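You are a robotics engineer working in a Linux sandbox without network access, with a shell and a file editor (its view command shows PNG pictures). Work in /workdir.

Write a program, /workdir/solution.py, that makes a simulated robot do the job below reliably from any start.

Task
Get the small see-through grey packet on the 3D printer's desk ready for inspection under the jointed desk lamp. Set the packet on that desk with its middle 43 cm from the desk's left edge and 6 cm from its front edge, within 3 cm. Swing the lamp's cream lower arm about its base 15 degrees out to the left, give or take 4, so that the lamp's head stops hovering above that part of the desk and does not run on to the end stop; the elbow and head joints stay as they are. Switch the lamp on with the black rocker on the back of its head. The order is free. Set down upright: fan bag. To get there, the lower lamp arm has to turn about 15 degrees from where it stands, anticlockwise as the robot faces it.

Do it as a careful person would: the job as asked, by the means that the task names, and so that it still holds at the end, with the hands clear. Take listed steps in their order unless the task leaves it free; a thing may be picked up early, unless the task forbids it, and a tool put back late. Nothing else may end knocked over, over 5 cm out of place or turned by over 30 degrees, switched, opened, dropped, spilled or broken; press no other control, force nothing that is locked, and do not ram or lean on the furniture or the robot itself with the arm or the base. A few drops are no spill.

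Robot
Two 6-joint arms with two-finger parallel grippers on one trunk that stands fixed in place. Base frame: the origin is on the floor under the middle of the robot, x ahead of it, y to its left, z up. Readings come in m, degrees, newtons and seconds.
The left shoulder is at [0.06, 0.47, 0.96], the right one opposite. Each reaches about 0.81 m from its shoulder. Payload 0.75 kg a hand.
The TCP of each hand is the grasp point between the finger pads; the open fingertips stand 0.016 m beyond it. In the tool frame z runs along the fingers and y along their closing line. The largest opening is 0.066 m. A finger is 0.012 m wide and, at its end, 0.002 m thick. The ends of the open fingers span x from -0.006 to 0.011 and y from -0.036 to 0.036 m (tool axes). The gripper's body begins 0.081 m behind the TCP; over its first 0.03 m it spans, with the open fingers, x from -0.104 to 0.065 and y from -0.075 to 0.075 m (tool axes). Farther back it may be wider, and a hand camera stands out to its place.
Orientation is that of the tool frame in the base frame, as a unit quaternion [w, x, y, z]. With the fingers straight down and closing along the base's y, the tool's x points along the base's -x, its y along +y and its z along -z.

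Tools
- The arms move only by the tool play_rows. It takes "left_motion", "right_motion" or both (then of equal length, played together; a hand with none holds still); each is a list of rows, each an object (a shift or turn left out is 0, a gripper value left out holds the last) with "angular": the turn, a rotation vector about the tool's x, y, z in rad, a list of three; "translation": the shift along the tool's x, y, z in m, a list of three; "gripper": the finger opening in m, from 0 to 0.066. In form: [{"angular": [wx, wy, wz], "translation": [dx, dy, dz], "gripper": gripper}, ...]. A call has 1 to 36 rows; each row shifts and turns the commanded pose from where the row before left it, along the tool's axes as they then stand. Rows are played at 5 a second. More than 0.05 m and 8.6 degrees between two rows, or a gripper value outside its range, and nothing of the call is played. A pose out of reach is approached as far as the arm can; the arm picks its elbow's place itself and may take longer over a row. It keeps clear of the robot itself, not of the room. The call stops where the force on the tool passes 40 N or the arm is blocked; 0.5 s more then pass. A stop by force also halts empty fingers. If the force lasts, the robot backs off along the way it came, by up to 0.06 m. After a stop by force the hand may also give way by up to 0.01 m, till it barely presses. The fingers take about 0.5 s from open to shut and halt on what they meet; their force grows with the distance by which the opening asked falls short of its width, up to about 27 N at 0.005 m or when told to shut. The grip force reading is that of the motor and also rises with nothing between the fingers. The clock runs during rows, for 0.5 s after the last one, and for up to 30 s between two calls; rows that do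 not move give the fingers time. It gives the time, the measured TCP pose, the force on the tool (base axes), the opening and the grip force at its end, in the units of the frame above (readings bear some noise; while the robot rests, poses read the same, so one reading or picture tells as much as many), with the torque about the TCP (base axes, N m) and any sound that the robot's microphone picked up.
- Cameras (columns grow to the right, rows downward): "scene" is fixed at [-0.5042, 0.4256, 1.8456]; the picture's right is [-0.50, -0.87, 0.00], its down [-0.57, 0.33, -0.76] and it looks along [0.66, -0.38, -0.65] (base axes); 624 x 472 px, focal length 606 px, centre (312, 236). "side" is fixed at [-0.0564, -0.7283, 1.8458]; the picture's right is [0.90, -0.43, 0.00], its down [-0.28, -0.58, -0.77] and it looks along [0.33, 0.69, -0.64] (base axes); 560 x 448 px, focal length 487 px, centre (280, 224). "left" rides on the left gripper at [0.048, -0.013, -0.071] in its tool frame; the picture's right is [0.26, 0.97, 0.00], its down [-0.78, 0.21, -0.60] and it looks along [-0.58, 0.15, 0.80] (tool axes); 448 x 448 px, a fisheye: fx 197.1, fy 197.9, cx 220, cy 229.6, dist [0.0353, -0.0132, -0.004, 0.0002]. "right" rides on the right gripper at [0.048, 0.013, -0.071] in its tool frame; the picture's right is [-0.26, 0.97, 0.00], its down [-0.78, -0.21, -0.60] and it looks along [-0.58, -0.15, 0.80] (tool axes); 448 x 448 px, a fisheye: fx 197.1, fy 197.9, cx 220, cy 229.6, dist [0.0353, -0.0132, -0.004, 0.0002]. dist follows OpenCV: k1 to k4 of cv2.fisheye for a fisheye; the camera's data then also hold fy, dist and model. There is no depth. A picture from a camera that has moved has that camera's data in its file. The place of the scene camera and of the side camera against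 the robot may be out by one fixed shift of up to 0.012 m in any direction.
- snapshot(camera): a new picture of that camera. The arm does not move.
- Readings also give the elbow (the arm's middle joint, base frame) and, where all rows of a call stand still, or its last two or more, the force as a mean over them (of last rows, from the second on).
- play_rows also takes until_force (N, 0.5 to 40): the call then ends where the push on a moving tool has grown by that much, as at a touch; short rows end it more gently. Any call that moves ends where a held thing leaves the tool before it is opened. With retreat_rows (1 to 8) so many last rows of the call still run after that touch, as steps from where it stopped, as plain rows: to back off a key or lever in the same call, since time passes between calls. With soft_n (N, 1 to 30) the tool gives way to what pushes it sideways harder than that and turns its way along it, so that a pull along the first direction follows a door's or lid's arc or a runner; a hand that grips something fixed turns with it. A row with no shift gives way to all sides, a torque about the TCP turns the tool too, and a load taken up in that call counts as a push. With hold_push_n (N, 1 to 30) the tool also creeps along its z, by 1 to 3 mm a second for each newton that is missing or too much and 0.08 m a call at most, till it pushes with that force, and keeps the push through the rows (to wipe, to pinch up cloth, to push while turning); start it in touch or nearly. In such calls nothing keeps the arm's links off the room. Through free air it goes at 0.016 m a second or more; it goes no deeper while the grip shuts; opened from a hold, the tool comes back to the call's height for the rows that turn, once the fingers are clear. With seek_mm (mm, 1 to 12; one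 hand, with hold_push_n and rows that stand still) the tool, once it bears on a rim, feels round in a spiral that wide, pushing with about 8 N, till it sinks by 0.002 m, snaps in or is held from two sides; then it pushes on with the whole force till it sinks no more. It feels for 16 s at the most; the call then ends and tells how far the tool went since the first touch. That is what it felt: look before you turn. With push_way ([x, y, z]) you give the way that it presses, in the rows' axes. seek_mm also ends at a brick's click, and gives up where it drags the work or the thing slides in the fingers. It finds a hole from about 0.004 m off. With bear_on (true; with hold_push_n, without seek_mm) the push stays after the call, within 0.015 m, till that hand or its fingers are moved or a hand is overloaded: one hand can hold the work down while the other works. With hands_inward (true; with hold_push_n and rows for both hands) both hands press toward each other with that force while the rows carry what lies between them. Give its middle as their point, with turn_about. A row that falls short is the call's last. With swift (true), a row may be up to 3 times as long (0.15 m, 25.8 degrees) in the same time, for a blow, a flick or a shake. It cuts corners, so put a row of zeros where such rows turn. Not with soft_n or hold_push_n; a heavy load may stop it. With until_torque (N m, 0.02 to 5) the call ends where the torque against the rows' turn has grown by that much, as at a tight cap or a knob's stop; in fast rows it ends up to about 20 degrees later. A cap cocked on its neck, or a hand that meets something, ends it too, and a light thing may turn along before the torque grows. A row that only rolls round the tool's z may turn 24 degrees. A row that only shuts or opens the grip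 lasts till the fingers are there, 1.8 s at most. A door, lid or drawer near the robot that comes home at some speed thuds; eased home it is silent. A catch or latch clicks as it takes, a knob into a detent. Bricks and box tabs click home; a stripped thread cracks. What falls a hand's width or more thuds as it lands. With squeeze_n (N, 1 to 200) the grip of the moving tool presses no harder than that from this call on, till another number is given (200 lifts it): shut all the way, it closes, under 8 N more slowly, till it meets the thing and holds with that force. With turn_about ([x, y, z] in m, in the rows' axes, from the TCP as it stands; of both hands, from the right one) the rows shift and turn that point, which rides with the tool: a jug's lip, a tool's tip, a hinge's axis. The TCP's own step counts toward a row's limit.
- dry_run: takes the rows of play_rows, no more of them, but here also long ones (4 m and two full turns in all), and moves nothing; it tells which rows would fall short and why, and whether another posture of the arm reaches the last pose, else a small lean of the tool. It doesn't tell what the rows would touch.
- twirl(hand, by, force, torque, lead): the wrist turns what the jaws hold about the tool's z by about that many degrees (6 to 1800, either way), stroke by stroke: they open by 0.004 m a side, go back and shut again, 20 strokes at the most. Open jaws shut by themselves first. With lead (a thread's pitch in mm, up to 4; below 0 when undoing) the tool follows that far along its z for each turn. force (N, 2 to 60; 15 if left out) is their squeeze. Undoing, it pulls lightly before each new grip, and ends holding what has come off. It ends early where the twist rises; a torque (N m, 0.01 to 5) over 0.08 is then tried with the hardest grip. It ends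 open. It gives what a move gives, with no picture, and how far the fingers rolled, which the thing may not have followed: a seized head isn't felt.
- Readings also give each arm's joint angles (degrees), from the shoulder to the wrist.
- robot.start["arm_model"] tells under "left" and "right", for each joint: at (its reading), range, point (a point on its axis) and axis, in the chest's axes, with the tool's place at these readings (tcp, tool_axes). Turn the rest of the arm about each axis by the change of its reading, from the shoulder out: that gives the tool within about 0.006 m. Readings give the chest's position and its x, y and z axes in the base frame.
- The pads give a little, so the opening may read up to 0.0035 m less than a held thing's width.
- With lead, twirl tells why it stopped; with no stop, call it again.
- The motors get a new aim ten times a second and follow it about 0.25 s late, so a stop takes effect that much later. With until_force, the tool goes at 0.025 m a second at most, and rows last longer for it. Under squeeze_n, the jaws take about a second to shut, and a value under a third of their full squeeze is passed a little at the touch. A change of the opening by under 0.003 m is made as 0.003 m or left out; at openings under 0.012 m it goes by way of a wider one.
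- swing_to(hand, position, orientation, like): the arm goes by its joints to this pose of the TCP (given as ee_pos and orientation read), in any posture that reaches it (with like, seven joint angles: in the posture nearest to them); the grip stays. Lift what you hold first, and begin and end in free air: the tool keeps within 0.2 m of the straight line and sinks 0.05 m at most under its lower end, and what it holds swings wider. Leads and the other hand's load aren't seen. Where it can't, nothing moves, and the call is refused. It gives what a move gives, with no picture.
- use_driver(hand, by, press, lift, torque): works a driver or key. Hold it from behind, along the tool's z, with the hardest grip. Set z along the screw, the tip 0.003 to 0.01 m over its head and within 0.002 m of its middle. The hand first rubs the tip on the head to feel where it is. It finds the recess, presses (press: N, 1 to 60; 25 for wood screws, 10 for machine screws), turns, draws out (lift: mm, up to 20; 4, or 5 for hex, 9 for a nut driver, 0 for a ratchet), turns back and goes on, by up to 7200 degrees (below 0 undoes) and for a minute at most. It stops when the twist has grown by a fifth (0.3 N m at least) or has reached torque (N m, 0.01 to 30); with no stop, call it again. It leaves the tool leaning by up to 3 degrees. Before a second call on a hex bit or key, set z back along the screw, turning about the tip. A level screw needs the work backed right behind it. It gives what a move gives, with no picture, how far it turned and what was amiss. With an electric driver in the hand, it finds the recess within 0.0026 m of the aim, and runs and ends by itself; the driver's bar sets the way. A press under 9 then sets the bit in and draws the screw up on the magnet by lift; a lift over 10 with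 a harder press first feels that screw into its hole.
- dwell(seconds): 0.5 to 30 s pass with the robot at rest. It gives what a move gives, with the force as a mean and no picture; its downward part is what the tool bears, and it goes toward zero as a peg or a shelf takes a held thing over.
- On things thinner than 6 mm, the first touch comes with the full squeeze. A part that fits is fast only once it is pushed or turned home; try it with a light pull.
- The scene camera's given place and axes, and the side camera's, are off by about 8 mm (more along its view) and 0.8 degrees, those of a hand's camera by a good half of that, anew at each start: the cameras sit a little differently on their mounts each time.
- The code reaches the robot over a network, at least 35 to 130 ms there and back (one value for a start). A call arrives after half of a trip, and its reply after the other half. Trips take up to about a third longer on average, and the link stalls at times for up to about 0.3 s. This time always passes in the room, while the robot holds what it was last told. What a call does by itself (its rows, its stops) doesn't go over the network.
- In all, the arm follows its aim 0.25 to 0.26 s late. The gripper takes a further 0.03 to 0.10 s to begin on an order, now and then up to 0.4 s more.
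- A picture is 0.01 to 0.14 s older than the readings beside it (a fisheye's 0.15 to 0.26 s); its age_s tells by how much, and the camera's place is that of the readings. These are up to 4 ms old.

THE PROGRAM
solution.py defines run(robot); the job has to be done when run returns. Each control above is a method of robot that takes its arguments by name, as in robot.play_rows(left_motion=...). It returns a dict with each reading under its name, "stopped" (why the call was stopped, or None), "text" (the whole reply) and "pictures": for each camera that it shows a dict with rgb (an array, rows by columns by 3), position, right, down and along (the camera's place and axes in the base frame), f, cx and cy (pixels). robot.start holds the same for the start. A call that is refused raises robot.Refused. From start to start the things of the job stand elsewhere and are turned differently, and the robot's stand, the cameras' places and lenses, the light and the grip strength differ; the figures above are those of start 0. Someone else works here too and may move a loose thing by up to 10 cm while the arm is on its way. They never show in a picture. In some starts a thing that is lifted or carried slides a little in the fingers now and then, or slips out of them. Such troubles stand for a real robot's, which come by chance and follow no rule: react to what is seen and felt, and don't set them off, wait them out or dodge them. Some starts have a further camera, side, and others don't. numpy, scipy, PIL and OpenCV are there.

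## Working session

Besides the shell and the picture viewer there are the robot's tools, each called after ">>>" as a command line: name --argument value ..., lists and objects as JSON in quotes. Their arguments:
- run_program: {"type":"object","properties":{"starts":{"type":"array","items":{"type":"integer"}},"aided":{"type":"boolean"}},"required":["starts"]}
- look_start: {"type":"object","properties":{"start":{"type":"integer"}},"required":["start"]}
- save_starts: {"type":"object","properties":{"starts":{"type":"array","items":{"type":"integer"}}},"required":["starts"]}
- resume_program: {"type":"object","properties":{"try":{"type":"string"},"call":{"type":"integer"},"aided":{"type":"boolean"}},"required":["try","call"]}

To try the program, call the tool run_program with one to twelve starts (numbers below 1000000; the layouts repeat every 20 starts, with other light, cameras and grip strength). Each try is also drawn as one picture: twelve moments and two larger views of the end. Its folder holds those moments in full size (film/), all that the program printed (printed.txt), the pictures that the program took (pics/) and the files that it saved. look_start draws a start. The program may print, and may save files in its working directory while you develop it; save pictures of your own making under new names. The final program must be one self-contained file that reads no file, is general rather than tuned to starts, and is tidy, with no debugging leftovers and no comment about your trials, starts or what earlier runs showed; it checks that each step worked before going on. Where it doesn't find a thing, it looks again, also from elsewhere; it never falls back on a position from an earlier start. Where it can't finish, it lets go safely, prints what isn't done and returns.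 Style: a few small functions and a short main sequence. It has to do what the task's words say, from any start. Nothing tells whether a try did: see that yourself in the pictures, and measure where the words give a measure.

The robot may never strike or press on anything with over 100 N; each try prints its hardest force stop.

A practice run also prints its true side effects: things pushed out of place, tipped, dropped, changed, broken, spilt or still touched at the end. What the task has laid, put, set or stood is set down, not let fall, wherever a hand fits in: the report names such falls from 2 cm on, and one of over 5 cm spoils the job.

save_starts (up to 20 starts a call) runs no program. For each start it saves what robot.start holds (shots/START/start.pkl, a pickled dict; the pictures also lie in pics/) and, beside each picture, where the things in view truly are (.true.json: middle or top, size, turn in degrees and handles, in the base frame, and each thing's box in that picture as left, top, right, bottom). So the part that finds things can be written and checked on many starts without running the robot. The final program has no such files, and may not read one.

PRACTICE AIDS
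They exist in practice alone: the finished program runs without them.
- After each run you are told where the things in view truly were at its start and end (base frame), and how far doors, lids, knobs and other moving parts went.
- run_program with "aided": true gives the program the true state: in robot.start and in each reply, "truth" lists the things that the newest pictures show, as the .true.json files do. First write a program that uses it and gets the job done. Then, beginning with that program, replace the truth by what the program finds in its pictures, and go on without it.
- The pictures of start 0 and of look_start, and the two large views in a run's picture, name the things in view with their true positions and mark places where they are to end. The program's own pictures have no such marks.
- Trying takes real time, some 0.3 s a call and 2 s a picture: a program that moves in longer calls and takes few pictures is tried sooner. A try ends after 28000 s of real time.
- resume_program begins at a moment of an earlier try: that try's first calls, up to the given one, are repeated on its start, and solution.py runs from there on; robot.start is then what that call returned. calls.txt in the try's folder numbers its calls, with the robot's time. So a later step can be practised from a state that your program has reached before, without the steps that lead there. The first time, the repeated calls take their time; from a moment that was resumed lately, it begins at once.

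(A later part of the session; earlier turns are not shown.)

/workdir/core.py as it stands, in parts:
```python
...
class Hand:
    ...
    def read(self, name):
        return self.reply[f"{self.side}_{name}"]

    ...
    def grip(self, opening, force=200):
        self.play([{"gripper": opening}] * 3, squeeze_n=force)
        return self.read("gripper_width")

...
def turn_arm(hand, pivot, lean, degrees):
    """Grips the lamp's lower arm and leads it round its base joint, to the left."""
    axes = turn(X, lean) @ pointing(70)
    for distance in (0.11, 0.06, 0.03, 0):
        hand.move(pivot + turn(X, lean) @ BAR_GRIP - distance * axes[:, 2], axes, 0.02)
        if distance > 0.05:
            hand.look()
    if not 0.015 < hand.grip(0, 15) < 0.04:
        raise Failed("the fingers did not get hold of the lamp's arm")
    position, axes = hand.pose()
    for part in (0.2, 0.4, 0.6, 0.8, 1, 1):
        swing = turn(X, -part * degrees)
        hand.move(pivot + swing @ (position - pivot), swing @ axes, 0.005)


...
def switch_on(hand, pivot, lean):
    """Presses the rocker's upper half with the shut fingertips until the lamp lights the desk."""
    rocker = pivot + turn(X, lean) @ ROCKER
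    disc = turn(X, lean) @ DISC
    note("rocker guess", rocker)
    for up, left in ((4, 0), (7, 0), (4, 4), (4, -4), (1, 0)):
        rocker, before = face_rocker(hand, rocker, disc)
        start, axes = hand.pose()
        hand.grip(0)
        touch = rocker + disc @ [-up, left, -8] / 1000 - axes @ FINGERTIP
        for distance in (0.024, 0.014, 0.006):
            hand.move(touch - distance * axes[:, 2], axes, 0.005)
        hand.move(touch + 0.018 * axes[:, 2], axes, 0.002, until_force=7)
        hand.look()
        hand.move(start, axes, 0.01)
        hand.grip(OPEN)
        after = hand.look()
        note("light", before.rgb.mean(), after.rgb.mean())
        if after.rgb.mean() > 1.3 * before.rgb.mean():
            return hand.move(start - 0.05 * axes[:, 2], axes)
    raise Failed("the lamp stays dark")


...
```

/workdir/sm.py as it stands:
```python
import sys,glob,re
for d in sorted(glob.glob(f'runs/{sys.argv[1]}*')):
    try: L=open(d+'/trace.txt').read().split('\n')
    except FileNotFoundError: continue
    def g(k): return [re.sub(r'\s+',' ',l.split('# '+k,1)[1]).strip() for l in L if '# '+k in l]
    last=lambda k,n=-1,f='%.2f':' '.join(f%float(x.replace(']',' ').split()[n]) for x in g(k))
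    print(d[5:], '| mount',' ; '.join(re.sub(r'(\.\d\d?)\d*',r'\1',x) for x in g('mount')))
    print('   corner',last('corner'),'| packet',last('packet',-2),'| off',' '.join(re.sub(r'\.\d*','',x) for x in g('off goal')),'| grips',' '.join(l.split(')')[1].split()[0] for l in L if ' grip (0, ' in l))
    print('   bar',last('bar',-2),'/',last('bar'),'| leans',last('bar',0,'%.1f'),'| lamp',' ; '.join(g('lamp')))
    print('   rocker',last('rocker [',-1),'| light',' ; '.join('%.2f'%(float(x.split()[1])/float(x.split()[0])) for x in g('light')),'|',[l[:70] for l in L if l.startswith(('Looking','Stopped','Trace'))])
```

View /workdir/view/a.png

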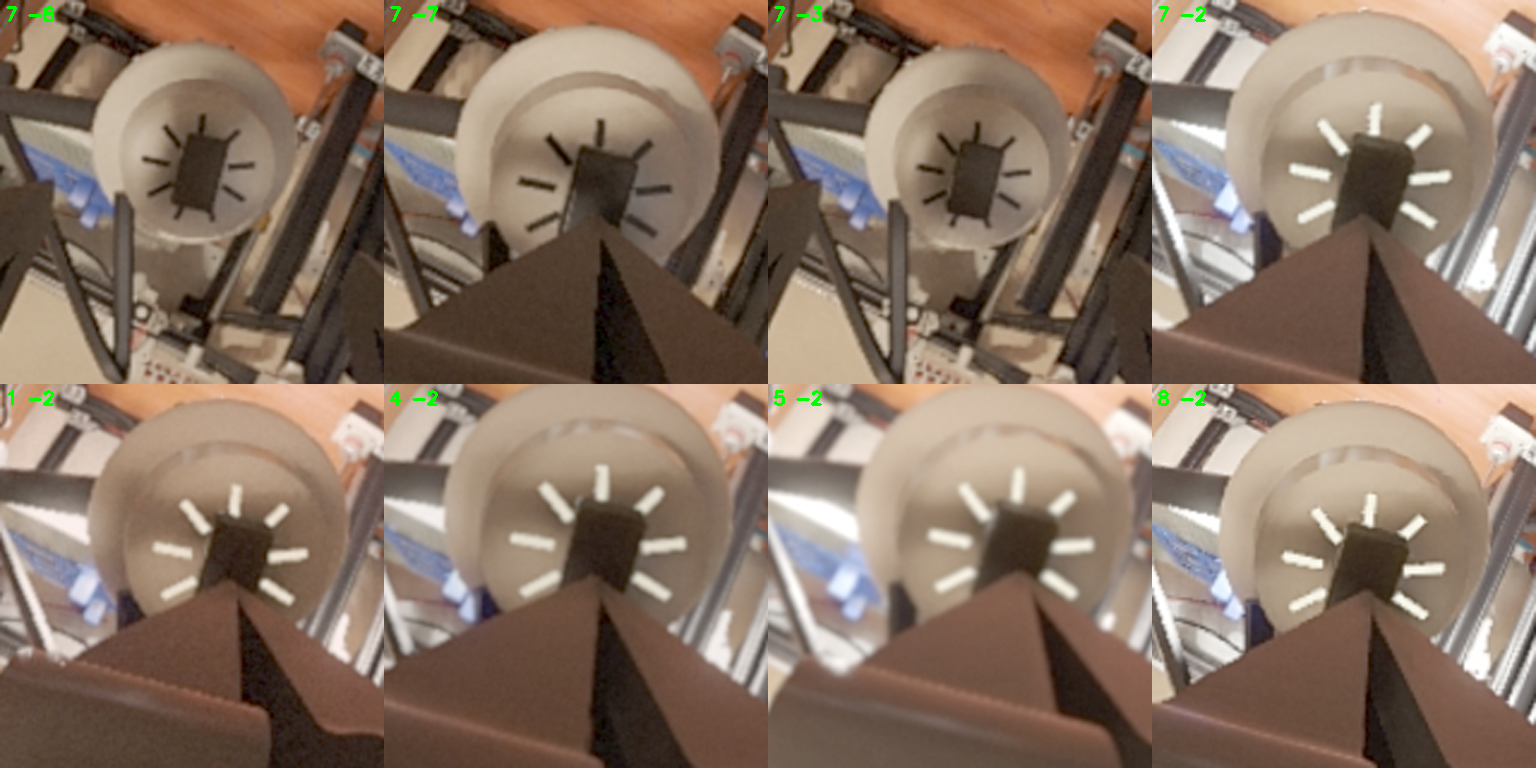

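```bash
cd /workdir; python3 - <<'E'
s=open('core.py').read()
def rep(a,b):
    global s
    assert s.count(a)==1,(a,s.count(a)); s=s.replace(a,b)
rep('for up, left in ((4, 0), (7, 0), (4, 4), (4, -4), (1, 0))','for up, left, force in ((5.5, 0, 7), (7, 0, 8), (5, 3, 9), (5, -3, 9), (3, 0, 10))')
rep('until_force=7','until_force=force')
rep('0.015 < hand.grip(0, 15)','0.006 < hand.grip(0, 15)')
open('core.py','w').write(s)
E
cat core.py dev.py > solution.py; sed -n '/# corner/,/snap right/p' runs/007_start8/trace.txt | grep -v "skew\|snap" | cut -c1-140 | head -60; grep -h "fan bag" runs/007_start1/trace.txt runs/006_start17/trace.txt | cut -c1-100
```

```text
   # corner [0.297 0.703 0.75 ] 0.5198
   # packet [0.371 0.349 0.75 ] 0.4329 -0.2602
   # off goal [14. 76.  0.]
 13 l to [0.307 0.349 0.94 ] err [-1.3  2.2  0.3] rot 0.4 q [ 38 -18 135 -22  54  58] F [-4.  4.  2.] w 0.0661 t 15.8  
 14 l to [0.317 0.338 0.856] err [ 3.2 -2.9  2.2] rot 0.5 q [ 47  -3 146 -59  34 105] F [ 3. -2.  6.] w 0.0661 t 17.7  
   # packet [0.371 0.347 0.75 ] 0.8229 0.0016
 16 l to [0.339 0.34  0.822] err [-0.7 -1.1 -0.3] rot 0.8 q [ 43   6 146 -79  28 120] F [-1. -1.  6.] w 0.0661 t 19.7  
      TRUTH fan bag [[0.334, 0.272, 0.773], 0, 84.0]
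   # packet [0.331 0.273 0.75 ] 0.492 0.0028
Looking again: the packet is no longer where it was
 18 l grip (0.066,) 0.0661 0.2 [0.3381 0.3396 0.822 ]  
 19 l to [0.322 0.336 0.847] err [ 0.2  1.8 -6.7] rot 1.1 q [ 46   0 147 -67  31 110] F [ 9. -7. -8.] w 0.0661 t 22.9  
 20 l to [0.283 0.328 0.905] err [-2.3  5.1 -1.8] rot 0.5 q [ 55 -17 147 -47  45  93] F [  2.   0. -12.] w 0.0661 t 25.1  
 21 l to [0.307 0.333 0.94 ] err [-1.4 -3.7  3.2] rot 0.8 q [ 42 -17 133 -21  53  59] F [-5.  4. -7.] w 0.0661 t 26.4  
 22 l to [0.22 0.47 1.1 ] err [ 1.  -0.6 -3.1] rot 0.6 q [  4 -50 123  -2  88  -2] F [ 3. -3. -9.] w 0.0661 t 29.0  
   # corner [0.297 0.703 0.75 ] 0.517
   # packet [0.329 0.277 0.75 ] 0.2802 -0.2618
   # off goal [-28.   4.   0.]
 24 l to [0.307 0.277 0.94 ] err [1.2 3.  5.7] rot 0.7 q [ 50  -9 126 -24  58  70] F [-7. 10. -2.] w 0.0661 t 32.4  
 25 l to [0.304 0.272 0.869] err [ 2.2 -4.3  5.6] rot 1.0 q [ 49   1 129 -21  46  72] F [ 1. -2.  7.] w 0.0661 t 34.1  
   # packet [0.331 0.275 0.75 ] 0.7811 0.059
 27 l to [0.316 0.272 0.83 ] err [ 0.2 -1.6 -0.2] rot 0.2 q [ 47   8 131 -24  36  72] F [ 1. -3.  6.] w 0.0661 t 36.1  
   # packet [0.331 0.277 0.75 ] 0.7096 0.0927
 29 l to [0.321 0.275 0.811] err [ 0.2 -0.1 -0.6] rot 0.6 q [ 45  11 131 -26  32  73] F [ 1. -4.  6.] w 0.0661 t 37.9  
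   # packet [0.329 0.279 0.75 ] 0.7541 0.2058
 31 l to [0.324 0.278 0.791] err [-0.3  0.2 -0.6] rot 0.3 q [ 44  15 132 -30  28  76] F [ 2. -3.  5.] w 0.0661 t 39.7  
 32 l to [0.329 0.279 0.772] err [-2.3  2.3 -1.1] rot 0.4 q [ 44  19 132 -34  25  80] F [-4.  1.  6.] w 0.0661 t 41.0  
 33 l grip (0, 12) 0.0418 11.6 [0.327  0.2822 0.7702]  
      TRUTH fan bag [[0.332, 0.281, 0.773], 0, 86.0]
 34 l to [0.327 0.282 0.782] err [-3.2  2.8 -9.4] rot 1.4 q [ 43  18 132 -30  26  77] F [  2.  -2. -11.] w 0.0407 t 44.8  
      TRUTH fan bag [[0.329, 0.284, 0.776], 1, 87.0]
 35 l to [0.327 0.282 0.782] err [ 0.2  0.5 -0. ] rot 0.3 q [ 43  16 132 -30  27  76] F [  4.  -1. -10.] w 0.0407 t 46.2  
      TRUTH fan bag [[0.332, 0.282, 0.785], 1, 87.0]
 36 l to [0.342 0.278 0.782] err [ 0.1 -2.4  7.5] rot 1.4 q [ 42  16 129 -29  27  74] F [-8.  7.  1.] w 0.0407 t 47.6  
      TRUTH fan bag [[0.347, 0.274, 0.793], 2, 87.0]
 37 l to [0.357 0.273 0.782] err [ 0.3 -0.5  1.9] rot 0.4 q [ 41  19 126 -27  29  70] F [-9.  7.  2.] w 0.0407 t 49.2  
      TRUTH fan bag [[0.362, 0.271, 0.787], 1, 86.0]
 38 l to [0.357 0.273 0.774] err [-0.2  0.3 -0. ] rot 0.5 q [ 41  21 125 -28  28  72] F [-8.  6.  5.] w 0.0407 t 50.6  
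      TRUTH fan bag [[0.362, 0.272, 0.777], 0, 87.0]
 39 l to [0.357 0.273 0.77 ] err [ 2.5 -1.6  1.2] rot 0.4 q [ 41  22 125 -29  27  73] F [-4.  2.  6.] w 0.0407 t 51.8  
      TRUTH fan bag [[0.364, 0.271, 0.774], 1, 87.0]
 40 l grip (0.066,) 0.0657 0.0 [0.3592 0.2716 0.7707]  
      TRUTH fan bag [[0.365, 0.271, 0.773], 0, 86.0]
 41 l to [0.352 0.27  0.8  ] err [ 0.3  1.4 -9.5] rot 1.3 q [ 42  18 125 -26  31  70] F [  9.  -6. -10.] w 0.0657 t 54.5  
 42 l to [0.334 0.266 0.867] err [-3.1  3.5 -0.8] rot 0.6 q [ 44   4 126 -19  43  64] F [ 2. -4. -5.] w 0.0657 t 56.7  
 43 l to [0.307 0.27  0.94 ] err [-0.7  2.  -0.6] rot 0.4 q [ 50  -8 126 -23  55  69] F [ 1.  1. -9.] w 0.0657 t 58.3  
 44 l to [0.22 0.47 1.1 ] err [-0.7  1.3 -3.4] rot 1.9 q [ -1 -51 124   2  87  -6] F [ 3. -3. -8.] w 0.0657 t 61.1  
   # corner [0.297 0.701 0.75 ] 0.5189
   # packet [0.359 0.275 0.75 ] 0.3311 -0.2486
   # off goal [2. 4. 0.]
 46 l to [0.17 0.47 1.1 ] err [ 0.1 -1.1  5.5] rot 1.3 q [ 14 -60 124  -8  96   9] F [5. 3. 7.] w 0.0657 t 62.9  
 47 r to [ 0.22 -0.47  1.1 ] err [ 2.  -0.2  0.3] rot 0.2 q [ -3 -39 116   3  99 -33] F [ 9.  2. 10.] w 0.0661 t 64.9  
      TRUTH fan bag [[0.271, 0.29, 0.773], 0, -153.0]; lower lamp arm [[0.297, -0.128, 0.802], 8.0];
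      TRUTH fan bag [[0.316, 0.248, 0.773], 0, -150.0]
      TRUTH fan bag [[0.316, 0.244, 0.774], 2, -155.0]
      TRUTH fan bag [[0.312, 0.249, 0.776], 0, -157.0]
      TRUTH fan bag [[0.315, 0.243, 0.787], 1, -158.0]
      TRUTH fan bag [[0.316, 0.234, 0.79], 2, -158.0]
      TRUTH fan bag [[0.316, 0.222, 0.79], 2, -157.0]
      TRUTH fan bag [[0.315, 0.222, 0.779], 2, -157.0]
      TRUTH fan bag [[0.313, 0.222, 0.774], 1, -158.0]
      TRUTH fan bag [[0.313, 0.222, 0.773], 0, -158.0]
      TRUTH fan bag [[0.289, 0.347, 0.773], 0, 50.0]; lower lamp arm [[0.297, -0.078, 0.802], 8.0]; 
      TRUTH fan bag [[0.314, 0.293, 0.773], 0, 55.0]
      TRUTH fan bag [[0.316, 0.29, 0.773], 0, 54.0]
      TRUTH fan bag [[0.317, 0.289, 0.773], 0, 56.0]
      TRUTH fan bag [[0.316, 0.288, 0.775], 7, 57.0]
      TRUTH fan bag [[0.317, 0.287, 0.779], 14, 58.0]
      TRUTH fan bag [[0.312, 0.279, 0.78], 14, 57.0]
      TRUTH fan bag [[0.312, 0.266, 0.784], 13, 58.0]
      TRUTH fan bag [[0.312, 0.268, 0.776], 13, 58.0]
      TRUTH fan bag [[0.313, 0.268, 0.776], 10, 56.0]
      TRUTH fan bag [[0.314, 0.267, 0.773], 0, 53.0]
```

>>> run_program --starts '[22,32,33,34,35,36,38,39]' --aided true

```text
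start 22: the program ran to its end; ended at 129 s after 91 calls; force stops 0; side effects: none; picture: runs/008_start22/film.png
truly, at the start (base frame, m): fan bag middle [0.395, 0.334, 0.773], turned -49.0 degrees; printer desk top [0.363, 0.2, 0.75], turned -90.0 degrees; lower lamp arm middle [0.347, -0.164, 0.962], turned to 8.0 degrees (shut -12.0, open 25.0); desk lamp switch middle [0.245, 0.148, 1.267], turned to -12.0 degrees (shut -12.0, open 12.0); left belt knob middle [0.396, 0.385, 1.247], turned to 180.0 degrees (shut 0.0, open 270.0); printer power switch middle [0.525, 0.443, 1.152], turned to 12.0 degrees (shut -12.0, open 12.0); blue filament middle [0.634, 0.473, 1.148]; mounted spool middle [0.625, 0.52, 1.097], turned to -0.0 degrees (shut 0.0, open 360.0); desk lamp head middle [0.307, 0.143, 1.228], turned to -0.0 degrees (shut -35.0, open 35.0); remote control middle [0.625, 0.656, 1.194], turned -90.0 degrees; printer menu dial middle [0.649, 0.525, 1.303], turned to 0.0 degrees (shut 0.0, open 300.0); red screwdriver middle [0.415, -0.43, 0.747], turned -90.0 degrees; long red screwdriver middle [0.462, -0.43, 0.734], turned -60.0 degrees; upper lamp arm middle [0.347, -0.074, 1.165], turned to -8.0 degrees (shut -10.0, open 40.0); joystick module middle [0.39, 0.504, 0.779], turned -118.0 degrees; grey screwdriver middle [0.463, -0.474, 0.732], turned -30.0 degrees
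truly, at the end (base frame, m): fan bag middle [0.363, 0.273, 0.773], turned -50.0 degrees; printer desk top [0.363, 0.2, 0.75], turned -90.0 degrees; lower lamp arm middle [0.347, -0.12, 0.979], turned to -7.0 degrees (shut -12.0, open 25.0); desk lamp switch middle [0.246, 0.261, 1.188], turned to 12.0 degrees (shut -12.0, open 12.0); desk lamp head middle [0.307, 0.246, 1.151], turned to -0.4 degrees (shut -35.0, open 35.0); left belt knob middle [0.396, 0.385, 1.247], turned to 180.0 degrees (shut 0.0, open 270.0); printer power switch middle [0.525, 0.443, 1.152], turned to 12.0 degrees (shut -12.0, open 12.0); red screwdriver middle [0.415, -0.43, 0.747], turned -90.0 degrees; long red screwdriver middle [0.462, -0.43, 0.734], turned -60.0 degrees; tweezers leg middle [0.34, 0.405, 0.755], turned to 4.2 degrees (shut 0.0, open 4.0); grey screwdriver middle [0.463, -0.474, 0.732], turned -30.0 degrees; steel tweezers middle [0.347, 0.411, 0.751], turned -141.0 degrees; joystick module middle [0.39, 0.504, 0.779], turned -118.0 degrees; black hex driver middle [0.51, -0.43, 0.754], turned 150.0 degrees; short black lead middle [0.458, -0.535, 0.749], turned -90.0 degrees; blank plastic card middle [0.381, 0.606, 0.75], turned -116.0 degrees
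truly, parts that move: lower lamp arm turns from -12 (shut) to 25 (open) degrees: 8 at the start, -7 to 8 on the way, -7 at the end; desk lamp switch turns from -12 (shut) to 12 (open) degrees: -12 at the start, -12 to 12 on the way, 12 at the end; left belt knob turns from 0 (shut) to 270 (open) degrees: 180 at the start, 180 to 180 on the way, 180 at the end; printer power switch turns from -12 (shut) to 12 (open) degrees: 12 at the start, 12 to 12 on the way, 12 at the end; mounted spool turns from 0 (shut) to 360 (open) degrees: -0 at the start, -0 to -0 on the way, -0 at the end; desk lamp head turns from -35 (shut) to 35 (open) degrees: -0 at the start, -0.4 to -0 on the way, -0.4 at the end; printer menu dial turns from 0 (shut) to 300 (open) degrees: 0 at the start, 0 to 0 on the way, 0 at the end; upper lamp arm turns from -10 (shut) to 40 (open) degrees: -8 at the start, -8.6 to -8 on the way, -8.6 at the end

start 32: the program ran to its end; ended at 130 s after 91 calls; force stops 0; side effects: none; picture: runs/008_start32/film.png
truly, at the start (base frame, m): fan bag middle [0.342, 0.348, 0.773], turned 99.0 degrees; printer desk top [0.363, 0.2, 0.75], turned -90.0 degrees; lower lamp arm middle [0.347, -0.164, 0.962], turned to 8.0 degrees (shut -12.0, open 25.0); desk lamp switch middle [0.245, 0.148, 1.267], turned to -12.0 degrees (shut -12.0, open 12.0); left belt knob middle [0.396, 0.385, 1.247], turned to 180.0 degrees (shut 0.0, open 270.0); printer power switch middle [0.525, 0.443, 1.152], turned to 12.0 degrees (shut -12.0, open 12.0); blue filament middle [0.634, 0.473, 1.148]; mounted spool middle [0.625, 0.52, 1.097], turned to -0.0 degrees (shut 0.0, open 360.0); desk lamp head middle [0.307, 0.143, 1.228], turned to -0.0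 degrees (shut -35.0, open 35.0); remote control middle [0.625, 0.656, 1.194], turned -90.0 degrees; red screwdriver middle [0.415, -0.43, 0.747], turned -90.0 degrees; long red screwdriver middle [0.462, -0.43, 0.734], turned -60.0 degrees; upper lamp arm middle [0.347, -0.074, 1.165], turned to -8.0 degrees (shut -10.0, open 40.0); joystick module middle [0.39, 0.504, 0.779], turned -118.0 degrees; grey screwdriver middle [0.463, -0.474, 0.732], turned -30.0 degrees; tweezers leg middle [0.34, 0.405, 0.755], turned to 4.2 degrees (shut 0.0, open 4.0)
truly, at the end (base frame, m): fan bag middle [0.361, 0.261, 0.773], turned 99.0 degrees; printer desk top [0.363, 0.2, 0.75], turned -90.0 degrees; lower lamp arm middle [0.347, -0.119, 0.979], turned to -7.2 degrees (shut -12.0, open 25.0); desk lamp switch middle [0.246, 0.263, 1.185], turned to 12.0 degrees (shut -12.0, open 12.0); desk lamp head middle [0.307, 0.248, 1.149], turned to -0.4 degrees (shut -35.0, open 35.0); left belt knob middle [0.396, 0.385, 1.247], turned to 180.0 degrees (shut 0.0, open 270.0); printer power switch middle [0.525, 0.443, 1.152], turned to 12.0 degrees (shut -12.0, open 12.0); red screwdriver middle [0.415, -0.43, 0.747], turned -90.0 degrees; long red screwdriver middle [0.462, -0.43, 0.734], turned -60.0 degrees; tweezers leg middle [0.34, 0.405, 0.755], turned to 4.2 degrees (shut 0.0, open 4.0); steel tweezers middle [0.347, 0.411, 0.751], turned -141.0 degrees; grey screwdriver middle [0.463, -0.474, 0.732], turned -30.0 degrees; joystick module middle [0.39, 0.504, 0.779], turned -118.0 degrees; black hex driver middle [0.51, -0.43, 0.754], turned 150.0 degrees; short black lead middle [0.458, -0.535, 0.749], turned -90.0 degrees; blank plastic card middle [0.381, 0.606, 0.75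], turned -116.0 degrees
truly, parts that move: lower lamp arm turns from -12 (shut) to 25 (open) degrees: 8 at the start, -7.2 to 8 on the way, -7.2 at the end; desk lamp switch turns from -12 (shut) to 12 (open) degrees: -12 at the start, -12 to 12 on the way, 12 at the end; left belt knob turns from 0 (shut) to 270 (open) degrees: 180 at the start, 180 to 180 on the way, 180 at the end; printer power switch turns from -12 (shut) to 12 (open) degrees: 12 at the start, 12 to 12 on the way, 12 at the end; mounted spool turns from 0 (shut) to 360 (open) degrees: -0 at the start, -0 to -0 on the way, -0 at the end; desk lamp head turns from -35 (shut) to 35 (open) degrees: -0 at the start, -0.4 to -0 on the way, -0.4 at the end; upper lamp arm turns from -10 (shut) to 40 (open) degrees: -8 at the start, -8.8 to -8 on the way, -8.8 at the end; tweezers leg turns from 0 (shut) to 4 (open) degrees: 4.2 at the start, 4.2 to 4.2 on the way, 4.2 at the end

start 33: the program ran to its end; ended at 142 s after 102 calls; force stops 0; side effects: none; picture: runs/008_start33/film.png
truly, at the start (base frame, m): fan bag middle [0.34, 0.341, 0.773], turned -57.0 degrees; printer desk top [0.363, 0.2, 0.75], turned -90.0 degrees; lower lamp arm middle [0.347, -0.164, 0.962], turned to 8.0 degrees (shut -12.0, open 25.0); desk lamp switch middle [0.245, 0.148, 1.267], turned to -12.0 degrees (shut -12.0, open 12.0); left belt knob middle [0.396, 0.385, 1.247], turned to 180.0 degrees (shut 0.0, open 270.0); printer power switch middle [0.525, 0.443, 1.152], turned to 12.0 degrees (shut -12.0, open 12.0); blue filament middle [0.634, 0.473, 1.148]; mounted spool middle [0.625, 0.52, 1.097], turned to -0.0 degrees (shut 0.0, open 360.0); desk lamp head middle [0.307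, 0.143, 1.228], turned to -0.0 degrees (shut -35.0, open 35.0); remote control middle [0.625, 0.656, 1.194], turned -90.0 degrees; red screwdriver middle [0.415, -0.43, 0.747], turned -90.0 degrees; long red screwdriver middle [0.462, -0.43, 0.734], turned -60.0 degrees; upper lamp arm middle [0.347, -0.074, 1.165], turned to -8.0 degrees (shut -10.0, open 40.0); joystick module middle [0.39, 0.504, 0.779], turned -118.0 degrees; grey screwdriver middle [0.463, -0.474, 0.732], turned -30.0 degrees; tweezers leg middle [0.34, 0.405, 0.755], turned to 4.2 degrees (shut 0.0, open 4.0)
truly, at the end (base frame, m): fan bag middle [0.359, 0.259, 0.773], turned -51.0 degrees; printer desk top [0.363, 0.2, 0.75], turned -90.0 degrees; lower lamp arm middle [0.347, -0.12, 0.979], turned to -7.0 degrees (shut -12.0, open 25.0); desk lamp switch middle [0.246, 0.262, 1.187], turned to 12.0 degrees (shut -12.0, open 12.0); desk lamp head middle [0.307, 0.247, 1.15], turned to -0.4 degrees (shut -35.0, open 35.0); left belt knob middle [0.396, 0.385, 1.247], turned to 180.0 degrees (shut 0.0, open 270.0); printer power switch middle [0.525, 0.443, 1.152], turned to 12.0 degrees (shut -12.0, open 12.0); red screwdriver middle [0.415, -0.43, 0.747], turned -90.0 degrees; long red screwdriver middle [0.462, -0.43, 0.734], turned -60.0 degrees; tweezers leg middle [0.34, 0.405, 0.755], turned to 4.2 degrees (shut 0.0, open 4.0); steel tweezers middle [0.347, 0.411, 0.751], turned -141.0 degrees; grey screwdriver middle [0.463, -0.474, 0.732], turned -30.0 degrees; joystick module middle [0.39, 0.504, 0.779], turned -118.0 degrees; black hex driver middle [0.51, -0.43, 0.754], turned 150.0 degrees; short black lead middle [0.458, -0.535, 0.749], turned -90.0 degrees; blank plastic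 card middle [0.381, 0.606, 0.75], turned -116.0 degrees
truly, parts that move: lower lamp arm turns from -12 (shut) to 25 (open) degrees: 8 at the start, -7 to 8 on the way, -7 at the end; desk lamp switch turns from -12 (shut) to 12 (open) degrees: -12 at the start, -12 to 12 on the way, 12 at the end; left belt knob turns from 0 (shut) to 270 (open) degrees: 180 at the start, 180 to 180 on the way, 180 at the end; printer power switch turns from -12 (shut) to 12 (open) degrees: 12 at the start, 12 to 12 on the way, 12 at the end; mounted spool turns from 0 (shut) to 360 (open) degrees: -0 at the start, -0 to -0 on the way, -0 at the end; desk lamp head turns from -35 (shut) to 35 (open) degrees: -0 at the start, -0.4 to -0 on the way, -0.4 at the end; upper lamp arm turns from -10 (shut) to 40 (open) degrees: -8 at the start, -8.7 to -8 on the way, -8.7 at the end; tweezers leg turns from 0 (shut) to 4 (open) degrees: 4.2 at the start, 4.2 to 4.2 on the way, 4.2 at the end
Looking again: the packet is no longer where it was

start 34: the program ran to its end; ended at 141 s after 106 calls; force stops 0; side effects: none; picture: runs/008_start34/film.png
truly, at the start (base frame, m): fan bag middle [0.383, 0.337, 0.773], turned 87.0 degrees; printer desk top [0.363, 0.2, 0.75], turned -90.0 degrees; lower lamp arm middle [0.347, -0.164, 0.962], turned to 8.0 degrees (shut -12.0, open 25.0); desk lamp switch middle [0.245, 0.148, 1.267], turned to -12.0 degrees (shut -12.0, open 12.0); left belt knob middle [0.396, 0.385, 1.247], turned to 180.0 degrees (shut 0.0, open 270.0); printer power switch middle [0.525, 0.443, 1.152], turned to 12.0 degrees (shut -12.0, open 12.0); blue filament middle [0.634, 0.473, 1.148]; mounted spool middle [0.625, 0.52, 1.097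], turned to -0.0 degrees (shut 0.0, open 360.0); desk lamp head middle [0.307, 0.143, 1.228], turned to -0.0 degrees (shut -35.0, open 35.0); remote control middle [0.625, 0.656, 1.194], turned -90.0 degrees; red screwdriver middle [0.415, -0.43, 0.747], turned -90.0 degrees; long red screwdriver middle [0.462, -0.43, 0.734], turned -60.0 degrees; upper lamp arm middle [0.347, -0.074, 1.165], turned to -8.0 degrees (shut -10.0, open 40.0); joystick module middle [0.39, 0.504, 0.779], turned -118.0 degrees; grey screwdriver middle [0.463, -0.474, 0.732], turned -30.0 degrees; tweezers leg middle [0.34, 0.405, 0.755], turned to 4.2 degrees (shut 0.0, open 4.0)
truly, at the end (base frame, m): fan bag middle [0.365, 0.274, 0.773], turned 91.0 degrees; printer desk top [0.363, 0.2, 0.75], turned -90.0 degrees; lower lamp arm middle [0.347, -0.119, 0.979], turned to -7.2 degrees (shut -12.0, open 25.0); desk lamp switch middle [0.246, 0.263, 1.187], turned to 12.0 degrees (shut -12.0, open 12.0); desk lamp head middle [0.307, 0.247, 1.151], turned to -0.5 degrees (shut -35.0, open 35.0); left belt knob middle [0.396, 0.385, 1.247], turned to 180.0 degrees (shut 0.0, open 270.0); red screwdriver middle [0.415, -0.43, 0.747], turned -90.0 degrees; long red screwdriver middle [0.462, -0.43, 0.734], turned -60.0 degrees; tweezers leg middle [0.34, 0.405, 0.755], turned to 4.2 degrees (shut 0.0, open 4.0); steel tweezers middle [0.347, 0.411, 0.751], turned -141.0 degrees; grey screwdriver middle [0.463, -0.474, 0.732], turned -30.0 degrees; joystick module middle [0.39, 0.504, 0.779], turned -118.0 degrees; black hex driver middle [0.51, -0.43, 0.754], turned 150.0 degrees; blank plastic card middle [0.381, 0.606, 0.75], turned -116.0 degrees; short black lead middle [0.458, -0.535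, 0.749], turned -90.0 degrees; black socket driver middle [0.509, -0.518, 0.744], turned -90.0 degrees
truly, parts that move: lower lamp arm turns from -12 (shut) to 25 (open) degrees: 8 at the start, -7.2 to 8.4 on the way, -7.2 at the end; desk lamp switch turns from -12 (shut) to 12 (open) degrees: -12 at the start, -12 to 12 on the way, 12 at the end; left belt knob turns from 0 (shut) to 270 (open) degrees: 180 at the start, 180 to 180 on the way, 180 at the end; printer power switch turns from -12 (shut) to 12 (open) degrees: 12 at the start, 12 to 12 on the way, 12 at the end; mounted spool turns from 0 (shut) to 360 (open) degrees: -0 at the start, -0 to -0 on the way, -0 at the end; desk lamp head turns from -35 (shut) to 35 (open) degrees: -0 at the start, -0.5 to -0 on the way, -0.5 at the end; upper lamp arm turns from -10 (shut) to 40 (open) degrees: -8 at the start, -8.5 to -8 on the way, -8.5 at the end; tweezers leg turns from 0 (shut) to 4 (open) degrees: 4.2 at the start, 4.2 to 4.2 on the way, 4.2 at the end

start 35: the program ran to its end; ended at 131 s after 91 calls; force stops 0; side effects: none; picture: runs/008_start35/film.png
truly, at the start (base frame, m): fan bag middle [0.342, 0.293, 0.773], turned 19.0 degrees; printer desk top [0.313, 0.15, 0.75], turned -90.0 degrees; lower lamp arm middle [0.297, -0.214, 0.962], turned to 8.0 degrees (shut -12.0, open 25.0); desk lamp switch middle [0.195, 0.098, 1.267], turned to -12.0 degrees (shut -12.0, open 12.0); left belt knob middle [0.346, 0.335, 1.247], turned to 180.0 degrees (shut 0.0, open 270.0); printer power switch middle [0.475, 0.393, 1.152], turned to 12.0 degrees (shut -12.0, open 12.0); mounted spool middle [0.575, 0.47, 1.097], turned to -0.0 degrees (shut 0.0, open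 360.0); blue filament middle [0.584, 0.423, 1.148]; remote control middle [0.575, 0.606, 1.194], turned -90.0 degrees; printer menu dial middle [0.599, 0.475, 1.303], turned to 0.0 degrees (shut 0.0, open 300.0); upper lamp arm middle [0.297, -0.124, 1.165], turned to -8.0 degrees (shut -10.0, open 40.0); red screwdriver middle [0.365, -0.48, 0.747], turned -90.0 degrees; long red screwdriver middle [0.412, -0.48, 0.734], turned -60.0 degrees; right belt knob middle [0.347, -0.11, 1.247], turned to 180.0 degrees (shut 0.0, open 270.0); desk lamp head middle [0.257, 0.093, 1.228], turned to -0.0 degrees (shut -35.0, open 35.0); joystick module middle [0.34, 0.454, 0.779], turned -118.0 degrees
truly, at the end (base frame, m): fan bag middle [0.309, 0.219, 0.773], turned 18.0 degrees; printer desk top [0.313, 0.15, 0.75], turned -90.0 degrees; lower lamp arm middle [0.297, -0.169, 0.979], turned to -7.2 degrees (shut -12.0, open 25.0); desk lamp switch middle [0.196, 0.213, 1.186], turned to 12.0 degrees (shut -12.0, open 12.0); left belt knob middle [0.346, 0.335, 1.247], turned to 180.0 degrees (shut 0.0, open 270.0); desk lamp head middle [0.257, 0.197, 1.149], turned to -0.5 degrees (shut -35.0, open 35.0); printer power switch middle [0.475, 0.393, 1.152], turned to 12.0 degrees (shut -12.0, open 12.0); red screwdriver middle [0.365, -0.48, 0.747], turned -90.0 degrees; long red screwdriver middle [0.412, -0.48, 0.734], turned -60.0 degrees; grey screwdriver middle [0.413, -0.524, 0.732], turned -30.0 degrees; joystick module middle [0.34, 0.454, 0.779], turned -118.0 degrees; tweezers leg middle [0.29, 0.355, 0.755], turned to 4.2 degrees (shut 0.0, open 4.0); steel tweezers middle [0.297, 0.361, 0.751], turned -141.0 degrees; black hex driver middle [0.46, -0.48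, 0.754], turned 150.0 degrees; blank plastic card middle [0.331, 0.556, 0.75], turned -116.0 degrees; mounted spool middle [0.575, 0.47, 1.097], turned to -0.0 degrees (shut 0.0, open 360.0)
truly, parts that move: lower lamp arm turns from -12 (shut) to 25 (open) degrees: 8 at the start, -7.2 to 8 on the way, -7.2 at the end; desk lamp switch turns from -12 (shut) to 12 (open) degrees: -12 at the start, -12 to 12 on the way, 12 at the end; left belt knob turns from 0 (shut) to 270 (open) degrees: 180 at the start, 180 to 180 on the way, 180 at the end; printer power switch turns from -12 (shut) to 12 (open) degrees: 12 at the start, 12 to 12 on the way, 12 at the end; mounted spool turns from 0 (shut) to 360 (open) degrees: -0 at the start, -0 to -0 on the way, -0 at the end; printer menu dial turns from 0 (shut) to 300 (open) degrees: 0 at the start, 0 to 0 on the way, 0 at the end; upper lamp arm turns from -10 (shut) to 40 (open) degrees: -8 at the start, -8.7 to -8 on the way, -8.7 at the end; right belt knob turns from 0 (shut) to 270 (open) degrees: 180 at the start, 180 to 180 on the way, 180 at the end

start 36: the program ran to its end; ended at 123 s after 91 calls; force stops 0; side effects: none; picture: runs/008_start36/film.png
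truly, at the start (base frame, m): fan bag middle [0.387, 0.335, 0.773], turned 81.0 degrees; printer desk top [0.363, 0.2, 0.75], turned -90.0 degrees; lower lamp arm middle [0.347, -0.164, 0.962], turned to 8.0 degrees (shut -12.0, open 25.0); desk lamp switch middle [0.245, 0.148, 1.267], turned to -12.0 degrees (shut -12.0, open 12.0); left belt knob middle [0.396, 0.385, 1.247], turned to 180.0 degrees (shut 0.0, open 270.0); printer power switch middle [0.525, 0.443, 1.152], turned to 12.0 degrees (shut -12.0, open 12.0); blue filament middle [0.634, 0.473, 1.148]; mounted spool middle [0.625, 0.52, 1.097], turned to -0.0 degrees (shut 0.0, open 360.0); desk lamp head middle [0.307, 0.143, 1.228], turned to -0.0 degrees (shut -35.0, open 35.0); remote control middle [0.625, 0.656, 1.194], turned -90.0 degrees; printer menu dial middle [0.649, 0.525, 1.303], turned to 0.0 degrees (shut 0.0, open 300.0); red screwdriver middle [0.415, -0.43, 0.747], turned -90.0 degrees; long red screwdriver middle [0.462, -0.43, 0.734], turned -60.0 degrees; upper lamp arm middle [0.347, -0.074, 1.165], turned to -8.0 degrees (shut -10.0, open 40.0); joystick module middle [0.39, 0.504, 0.779], turned -118.0 degrees; grey screwdriver middle [0.463, -0.474, 0.732], turned -30.0 degrees
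truly, at the end (base frame, m): fan bag middle [0.364, 0.268, 0.773], turned 94.0 degrees; printer desk top [0.363, 0.2, 0.75], turned -90.0 degrees; lower lamp arm middle [0.347, -0.119, 0.979], turned to -7.2 degrees (shut -12.0, open 25.0); desk lamp switch middle [0.246, 0.263, 1.187], turned to 12.0 degrees (shut -12.0, open 12.0); desk lamp head middle [0.307, 0.248, 1.151], turned to -0.4 degrees (shut -35.0, open 35.0); left belt knob middle [0.396, 0.385, 1.247], turned to 180.0 degrees (shut 0.0, open 270.0); printer power switch middle [0.525, 0.443, 1.152], turned to 12.0 degrees (shut -12.0, open 12.0); red screwdriver middle [0.415, -0.43, 0.747], turned -90.0 degrees; long red screwdriver middle [0.462, -0.43, 0.734], turned -60.0 degrees; tweezers leg middle [0.34, 0.405, 0.755], turned to 4.2 degrees (shut 0.0, open 4.0); steel tweezers middle [0.347, 0.411, 0.751], turned -141.0 degrees; grey screwdriver middle [0.463, -0.474, 0.732], turned -30.0 degrees; joystick module middle [0.39, 0.504, 0.779], turned -118.0 degrees; black hex driver middle [0.51, -0.43, 0.754], turned 150.0 degrees; short black lead middle [0.458, -0.535, 0.749], turned -90.0 degrees; blank plastic card middle [0.381, 0.606, 0.75], turned -116.0 degrees
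truly, parts that move: lower lamp arm turns from -12 (shut) to 25 (open) degrees: 8 at the start, -7.2 to 8.1 on the way, -7.2 at the end; desk lamp switch turns from -12 (shut) to 12 (open) degrees: -12 at the start, -12 to 12 on the way, 12 at the end; left belt knob turns from 0 (shut) to 270 (open) degrees: 180 at the start, 180 to 180 on the way, 180 at the end; printer power switch turns from -12 (shut) to 12 (open) degrees: 12 at the start, 12 to 12 on the way, 12 at the end; mounted spool turns from 0 (shut) to 360 (open) degrees: -0 at the start, -0 to -0 on the way, -0 at the end; desk lamp head turns from -35 (shut) to 35 (open) degrees: -0 at the start, -0.4 to -0 on the way, -0.4 at the end; printer menu dial turns from 0 (shut) to 300 (open) degrees: 0 at the start, 0 to 0 on the way, 0 at the end; upper lamp arm turns from -10 (shut) to 40 (open) degrees: -8 at the start, -8.5 to -8 on the way, -8.5 at the end

start 38: the program ran to its end; ended at 143 s after 100 calls; force stops 0; side effects: none; picture: runs/008_start38/film.png
truly, at the start (base frame, m): fan bag middle [0.353, 0.34, 0.773], turned 147.0 degrees; printer desk top [0.363, 0.2, 0.75], turned -90.0 degrees; lower lamp arm middle [0.347, -0.164, 0.962], turned to 8.0 degrees (shut -12.0, open 25.0); desk lamp switch middle [0.245, 0.148, 1.267], turned to -12.0 degrees (shut -12.0, open 12.0); left belt knob middle [0.396, 0.385, 1.247], turned to 180.0 degrees (shut 0.0, open 270.0); printer power switch middle [0.525, 0.443, 1.152], turned to 12.0 degrees (shut -12.0, open 12.0); blue filament middle [0.634, 0.473, 1.148]; mounted spool middle [0.625, 0.52, 1.097], turned to -0.0 degrees (shut 0.0, open 360.0); desk lamp head middle [0.307, 0.143, 1.228], turned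 to -0.0 degrees (shut -35.0, open 35.0); remote control middle [0.625, 0.656, 1.194], turned -90.0 degrees; red screwdriver middle [0.415, -0.43, 0.747], turned -90.0 degrees; long red screwdriver middle [0.462, -0.43, 0.734], turned -60.0 degrees; upper lamp arm middle [0.347, -0.074, 1.165], turned to -8.0 degrees (shut -10.0, open 40.0); joystick module middle [0.39, 0.504, 0.779], turned -118.0 degrees; grey screwdriver middle [0.463, -0.474, 0.732], turned -30.0 degrees; tweezers leg middle [0.34, 0.405, 0.755], turned to 4.2 degrees (shut 0.0, open 4.0)
truly, at the end (base frame, m): fan bag middle [0.359, 0.262, 0.773], turned 148.0 degrees; printer desk top [0.363, 0.2, 0.75], turned -90.0 degrees; lower lamp arm middle [0.347, -0.119, 0.979], turned to -7.2 degrees (shut -12.0, open 25.0); desk lamp switch middle [0.246, 0.263, 1.187], turned to 12.0 degrees (shut -12.0, open 12.0); desk lamp head middle [0.307, 0.247, 1.151], turned to -0.5 degrees (shut -35.0, open 35.0); left belt knob middle [0.396, 0.385, 1.247], turned to 180.0 degrees (shut 0.0, open 270.0); red screwdriver middle [0.415, -0.43, 0.747], turned -90.0 degrees; long red screwdriver middle [0.462, -0.43, 0.734], turned -60.0 degrees; tweezers leg middle [0.34, 0.405, 0.755], turned to 4.2 degrees (shut 0.0, open 4.0); grey screwdriver middle [0.463, -0.474, 0.732], turned -30.0 degrees; joystick module middle [0.39, 0.504, 0.779], turned -118.0 degrees; black hex driver middle [0.51, -0.43, 0.754], turned 150.0 degrees; short black lead middle [0.458, -0.535, 0.749], turned -90.0 degrees; blank plastic card middle [0.381, 0.606, 0.75], turned -116.0 degrees; black socket driver middle [0.509, -0.518, 0.744], turned -90.0 degrees
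truly, parts that move: lower lamp arm turns from -12 (shut) to 25 (open) degrees: 8 at the start, -7.2 to 8 on the way, -7.2 at the end; desk lamp switch turns from -12 (shut) to 12 (open) degrees: -12 at the start, -12 to 12 on the way, 12 at the end; left belt knob turns from 0 (shut) to 270 (open) degrees: 180 at the start, 180 to 180 on the way, 180 at the end; printer power switch turns from -12 (shut) to 12 (open) degrees: 12 at the start, 12 to 12 on the way, 12 at the end; mounted spool turns from 0 (shut) to 360 (open) degrees: -0 at the start, -0 to -0 on the way, -0 at the end; desk lamp head turns from -35 (shut) to 35 (open) degrees: -0 at the start, -0.5 to -0 on the way, -0.5 at the end; upper lamp arm turns from -10 (shut) to 40 (open) degrees: -8 at the start, -8.6 to -8 on the way, -8.6 at the end; tweezers leg turns from 0 (shut) to 4 (open) degrees: 4.2 at the start, 4.2 to 4.2 on the way, 4.2 at the end
Looking again: the packet is no longer where it was

start 39: the program ran to its end; ended at 132 s after 91 calls; force stops 0; side effects: none; picture: runs/008_start39/film.png
truly, at the start (base frame, m): fan bag middle [0.333, 0.296, 0.773], turned 27.0 degrees; printer desk top [0.313, 0.15, 0.75], turned -90.0 degrees; lower lamp arm middle [0.297, -0.214, 0.962], turned to 8.0 degrees (shut -12.0, open 25.0); desk lamp switch middle [0.195, 0.098, 1.267], turned to -12.0 degrees (shut -12.0, open 12.0); left belt knob middle [0.346, 0.335, 1.247], turned to 180.0 degrees (shut 0.0, open 270.0); printer power switch middle [0.475, 0.393, 1.152], turned to 12.0 degrees (shut -12.0, open 12.0); mounted spool middle [0.575, 0.47, 1.097], turned to -0.0 degrees (shut 0.0, open 360.0); blue filament middle [0.584, 0.423, 1.148];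 remote control middle [0.575, 0.606, 1.194], turned -90.0 degrees; printer menu dial middle [0.599, 0.475, 1.303], turned to 0.0 degrees (shut 0.0, open 300.0); upper lamp arm middle [0.297, -0.124, 1.165], turned to -8.0 degrees (shut -10.0, open 40.0); right belt knob middle [0.347, -0.11, 1.247], turned to 180.0 degrees (shut 0.0, open 270.0); red screwdriver middle [0.365, -0.48, 0.747], turned -90.0 degrees; long red screwdriver middle [0.412, -0.48, 0.734], turned -60.0 degrees; desk lamp head middle [0.257, 0.093, 1.228], turned to -0.0 degrees (shut -35.0, open 35.0); joystick module middle [0.34, 0.454, 0.779], turned -118.0 degrees
truly, at the end (base frame, m): fan bag middle [0.307, 0.22, 0.773], turned 24.0 degrees; printer desk top [0.313, 0.15, 0.75], turned -90.0 degrees; lower lamp arm middle [0.297, -0.171, 0.979], turned to -6.7 degrees (shut -12.0, open 25.0); desk lamp switch middle [0.196, 0.21, 1.189], turned to 12.0 degrees (shut -12.0, open 12.0); left belt knob middle [0.346, 0.335, 1.247], turned to 180.0 degrees (shut 0.0, open 270.0); desk lamp head middle [0.257, 0.195, 1.152], turned to -0.5 degrees (shut -35.0, open 35.0); red screwdriver middle [0.365, -0.48, 0.747], turned -90.0 degrees; long red screwdriver middle [0.412, -0.48, 0.734], turned -60.0 degrees; grey screwdriver middle [0.413, -0.524, 0.732], turned -30.0 degrees; joystick module middle [0.34, 0.454, 0.779], turned -118.0 degrees; tweezers leg middle [0.29, 0.355, 0.755], turned to 4.2 degrees (shut 0.0, open 4.0); black hex driver middle [0.46, -0.48, 0.754], turned 150.0 degrees; blank plastic card middle [0.331, 0.556, 0.75], turned -116.0 degrees; right belt knob middle [0.347, -0.11, 1.247], turned to 180.0 degrees (shut 0.0, open 270.0); mounted spool middle [0.575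, 0.47, 1.097], turned to -0.0 degrees (shut 0.0, open 360.0); blue filament middle [0.584, 0.423, 1.148]
truly, parts that move: lower lamp arm turns from -12 (shut) to 25 (open) degrees: 8 at the start, -6.7 to 8 on the way, -6.7 at the end; desk lamp switch turns from -12 (shut) to 12 (open) degrees: -12 at the start, -12 to 12 on the way, 12 at the end; left belt knob turns from 0 (shut) to 270 (open) degrees: 180 at the start, 180 to 180 on the way, 180 at the end; printer power switch turns from -12 (shut) to 12 (open) degrees: 12 at the start, 12 to 12 on the way, 12 at the end; mounted spool turns from 0 (shut) to 360 (open) degrees: -0 at the start, -0 to -0 on the way, -0 at the end; printer menu dial turns from 0 (shut) to 300 (open) degrees: 0 at the start, 0 to 0 on the way, 0 at the end; upper lamp arm turns from -10 (shut) to 40 (open) degrees: -8 at the start, -8.7 to -8 on the way, -8.7 at the end; right belt knob turns from 0 (shut) to 270 (open) degrees: 180 at the start, 180 to 180 on the way, 180 at the end
```

```bash
cd /workdir; python3 sm.py 008
```

```text
008_start22 | mount [ 1.57 -0.28 3.71] 0.92 0.66 ; [10.6 3. -5.8] 0.92 0.71
   corner 0.51 0.52 | packet 0.83 0.54 0.46 0.47 0.88 | off [36 64 0] [2 2 0] | grips 0.0463 0.0214
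   bar 0.92 0.86 0.84 0.95 1.00 0.72 / 0.29 0.29 0.30 0.29 0.28 0.33 | leans 28.9 29.3 28.6 14.0 14.1 14.0 | lamp [ 0.3355 -0.0638 0.802 ] 28.9336 ; [ 0.3354 -0.0653 0.802 ] 14.0208
   rocker 0.95 0.90 0.85 | light 1.89 | []
008_start32 | mount [ 3.5 2.83 -1. ] 0.95 0.63 ; [ 0.5 -1. -6.5] 0.99 0.76
   corner 0.50 0.50 | packet 0.37 0.71 0.71 0.68 0.36 | off [-18 78 0] [ 0 -8 0] | grips 0.038 0.0218
   bar 0.90 0.86 0.84 0.96 0.99 0.72 / 0.34 0.28 0.31 0.31 0.32 0.31 | leans 28.7 28.9 28.6 13.8 13.9 13.7 | lamp [ 0.3416 -0.0692 0.802 ] 28.7195 ; [ 0.3394 -0.069 0.802 ] 13.8202
   rocker 0.92 0.91 0.82 | light 1.87 | []
008_start33 | mount [ 5.6 3. -8.8] 0.97 0.66 ; [-0.6 1. 3.8] 0.98 0.72
   corner 0.47 0.47 0.48 | packet 0.88 0.79 0.07 0.91 0.59 0.57 0.56 0.85 | off [-20 70 0] [26 16 0] [ 0 -12 0] | grips 0.0449 0.0229
   bar 0.94 0.88 0.85 0.98 0.94 0.74 / 0.29 0.29 0.31 0.28 0.27 0.32 | leans 28.9 29.0 28.8 13.8 14.1 14.0 | lamp [ 0.3387 -0.0741 0.802 ] 28.9167 ; [ 0.3409 -0.075 0.802 ] 13.9356
   rocker 0.88 0.94 0.86 | light 1.81 | ['Looking again: the packet is no longer where it was']
008_start34 | mount [-3.28 1.57 6.57] 0.86 0.56 ; [ 8. 3. -7.2] 0.96 0.78
   corner 0.51 0.50 | packet 0.41 0.73 0.64 0.62 0.39 | off [24 66 0] [2 8 0] | grips 0.0408 0.0205
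   bar 0.97 0.86 0.92 1.00 0.97 0.73 / 0.33 0.31 0.32 0.29 0.27 0.33 | leans 28.8 29.2 28.9 13.9 13.9 13.6 | lamp [ 0.3509 -0.0707 0.802 ] 28.9616 ; [ 0.3488 -0.0713 0.802 ] 13.7744
   rocker 0.93 0.93 0.88 0.89 0.92 0.85 | light 0.94 ; 1.87 | []
008_start35 | mount [-5. -3. -1.5] 0.89 0.73 ; [1.41 1.66 0.75 ] 0.93 0.70
   corner 0.62 0.60 | packet 0.75 0.65 0.56 0.49 0.66 | off [30 78 0] [0 4 0] | grips 0.0396 0.0213
   bar 0.87 0.93 0.86 1.00 0.98 0.78 / 0.35 0.31 0.33 0.34 0.35 0.34 | leans 28.7 28.6 28.6 13.8 13.7 14.0 | lamp [ 0.2984 -0.1285 0.802 ] 28.6366 ; [ 0.2961 -0.1271 0.802 ] 13.8701
   rocker 0.86 0.86 0.85 | light 1.90 | []
008_start36 | mount [ 0.6 1. -9.4] 0.93 0.61 ; [2.6 0. 3.2] 0.98 0.70
   corner 0.50 0.51 | packet 0.48 0.73 0.66 0.64 0.40 | off [24 68 0] [-2 2 0] | grips 0.0413 0.0206
   bar 0.96 0.92 0.89 0.98 0.99 0.73 / 0.32 0.29 0.34 0.34 0.33 0.36 | leans 28.6 28.7 28.2 13.7 13.8 13.6 | lamp [ 0.3504 -0.0762 0.802 ] 28.5032 ; [ 0.3508 -0.0746 0.802 ] 13.6839
   rocker 0.92 0.92 0.90 | light 1.81 | []
008_start38 | mount [ 5.57 -2. -1.28] 0.97 0.64 ; [-0.66 -1. 1.16] 0.98 0.67
   corner 0.52 0.53 0.52 | packet 0.42 0.57 0.41 0.55 0.51 0.53 0.42 | off [-14 74 0] [ 4 20 0] [-8 -2 0] | grips 0.046 0.0224
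   bar 0.85 0.88 0.84 0.99 1.00 0.78 / 0.29 0.28 0.30 0.34 0.33 0.35 | leans 28.9 29.1 28.2 13.9 14.1 13.6 | lamp [ 0.3334 -0.0733 0.802 ] 28.7389 ; [ 0.3321 -0.0733 0.802 ] 13.8544
   rocker 0.92 0.91 0.85 | light 1.92 | ['Looking again: the packet is no longer where it was']
008_start39 | mount [5.4 8.5 2.6] 0.97 0.65 ; [-1.66 2. 1.16] 0.91 0.70
   corner 0.64 0.63 | packet 0.76 0.73 0.61 0.53 0.68 | off [24 78 0] [-2 2 0] | grips 0.0403 0.0198
   bar 0.85 0.92 0.75 1.00 0.98 0.77 / 0.34 0.33 0.30 0.33 0.33 0.34 | leans 28.9 28.5 28.6 14.3 14.2 14.3 | lamp [ 0.2893 -0.112 0.802 ] 28.6672 ; [ 0.2877 -0.1122 0.802 ] 14.2539
   rocker 0.94 0.85 0.84 | light 1.80 | []
```

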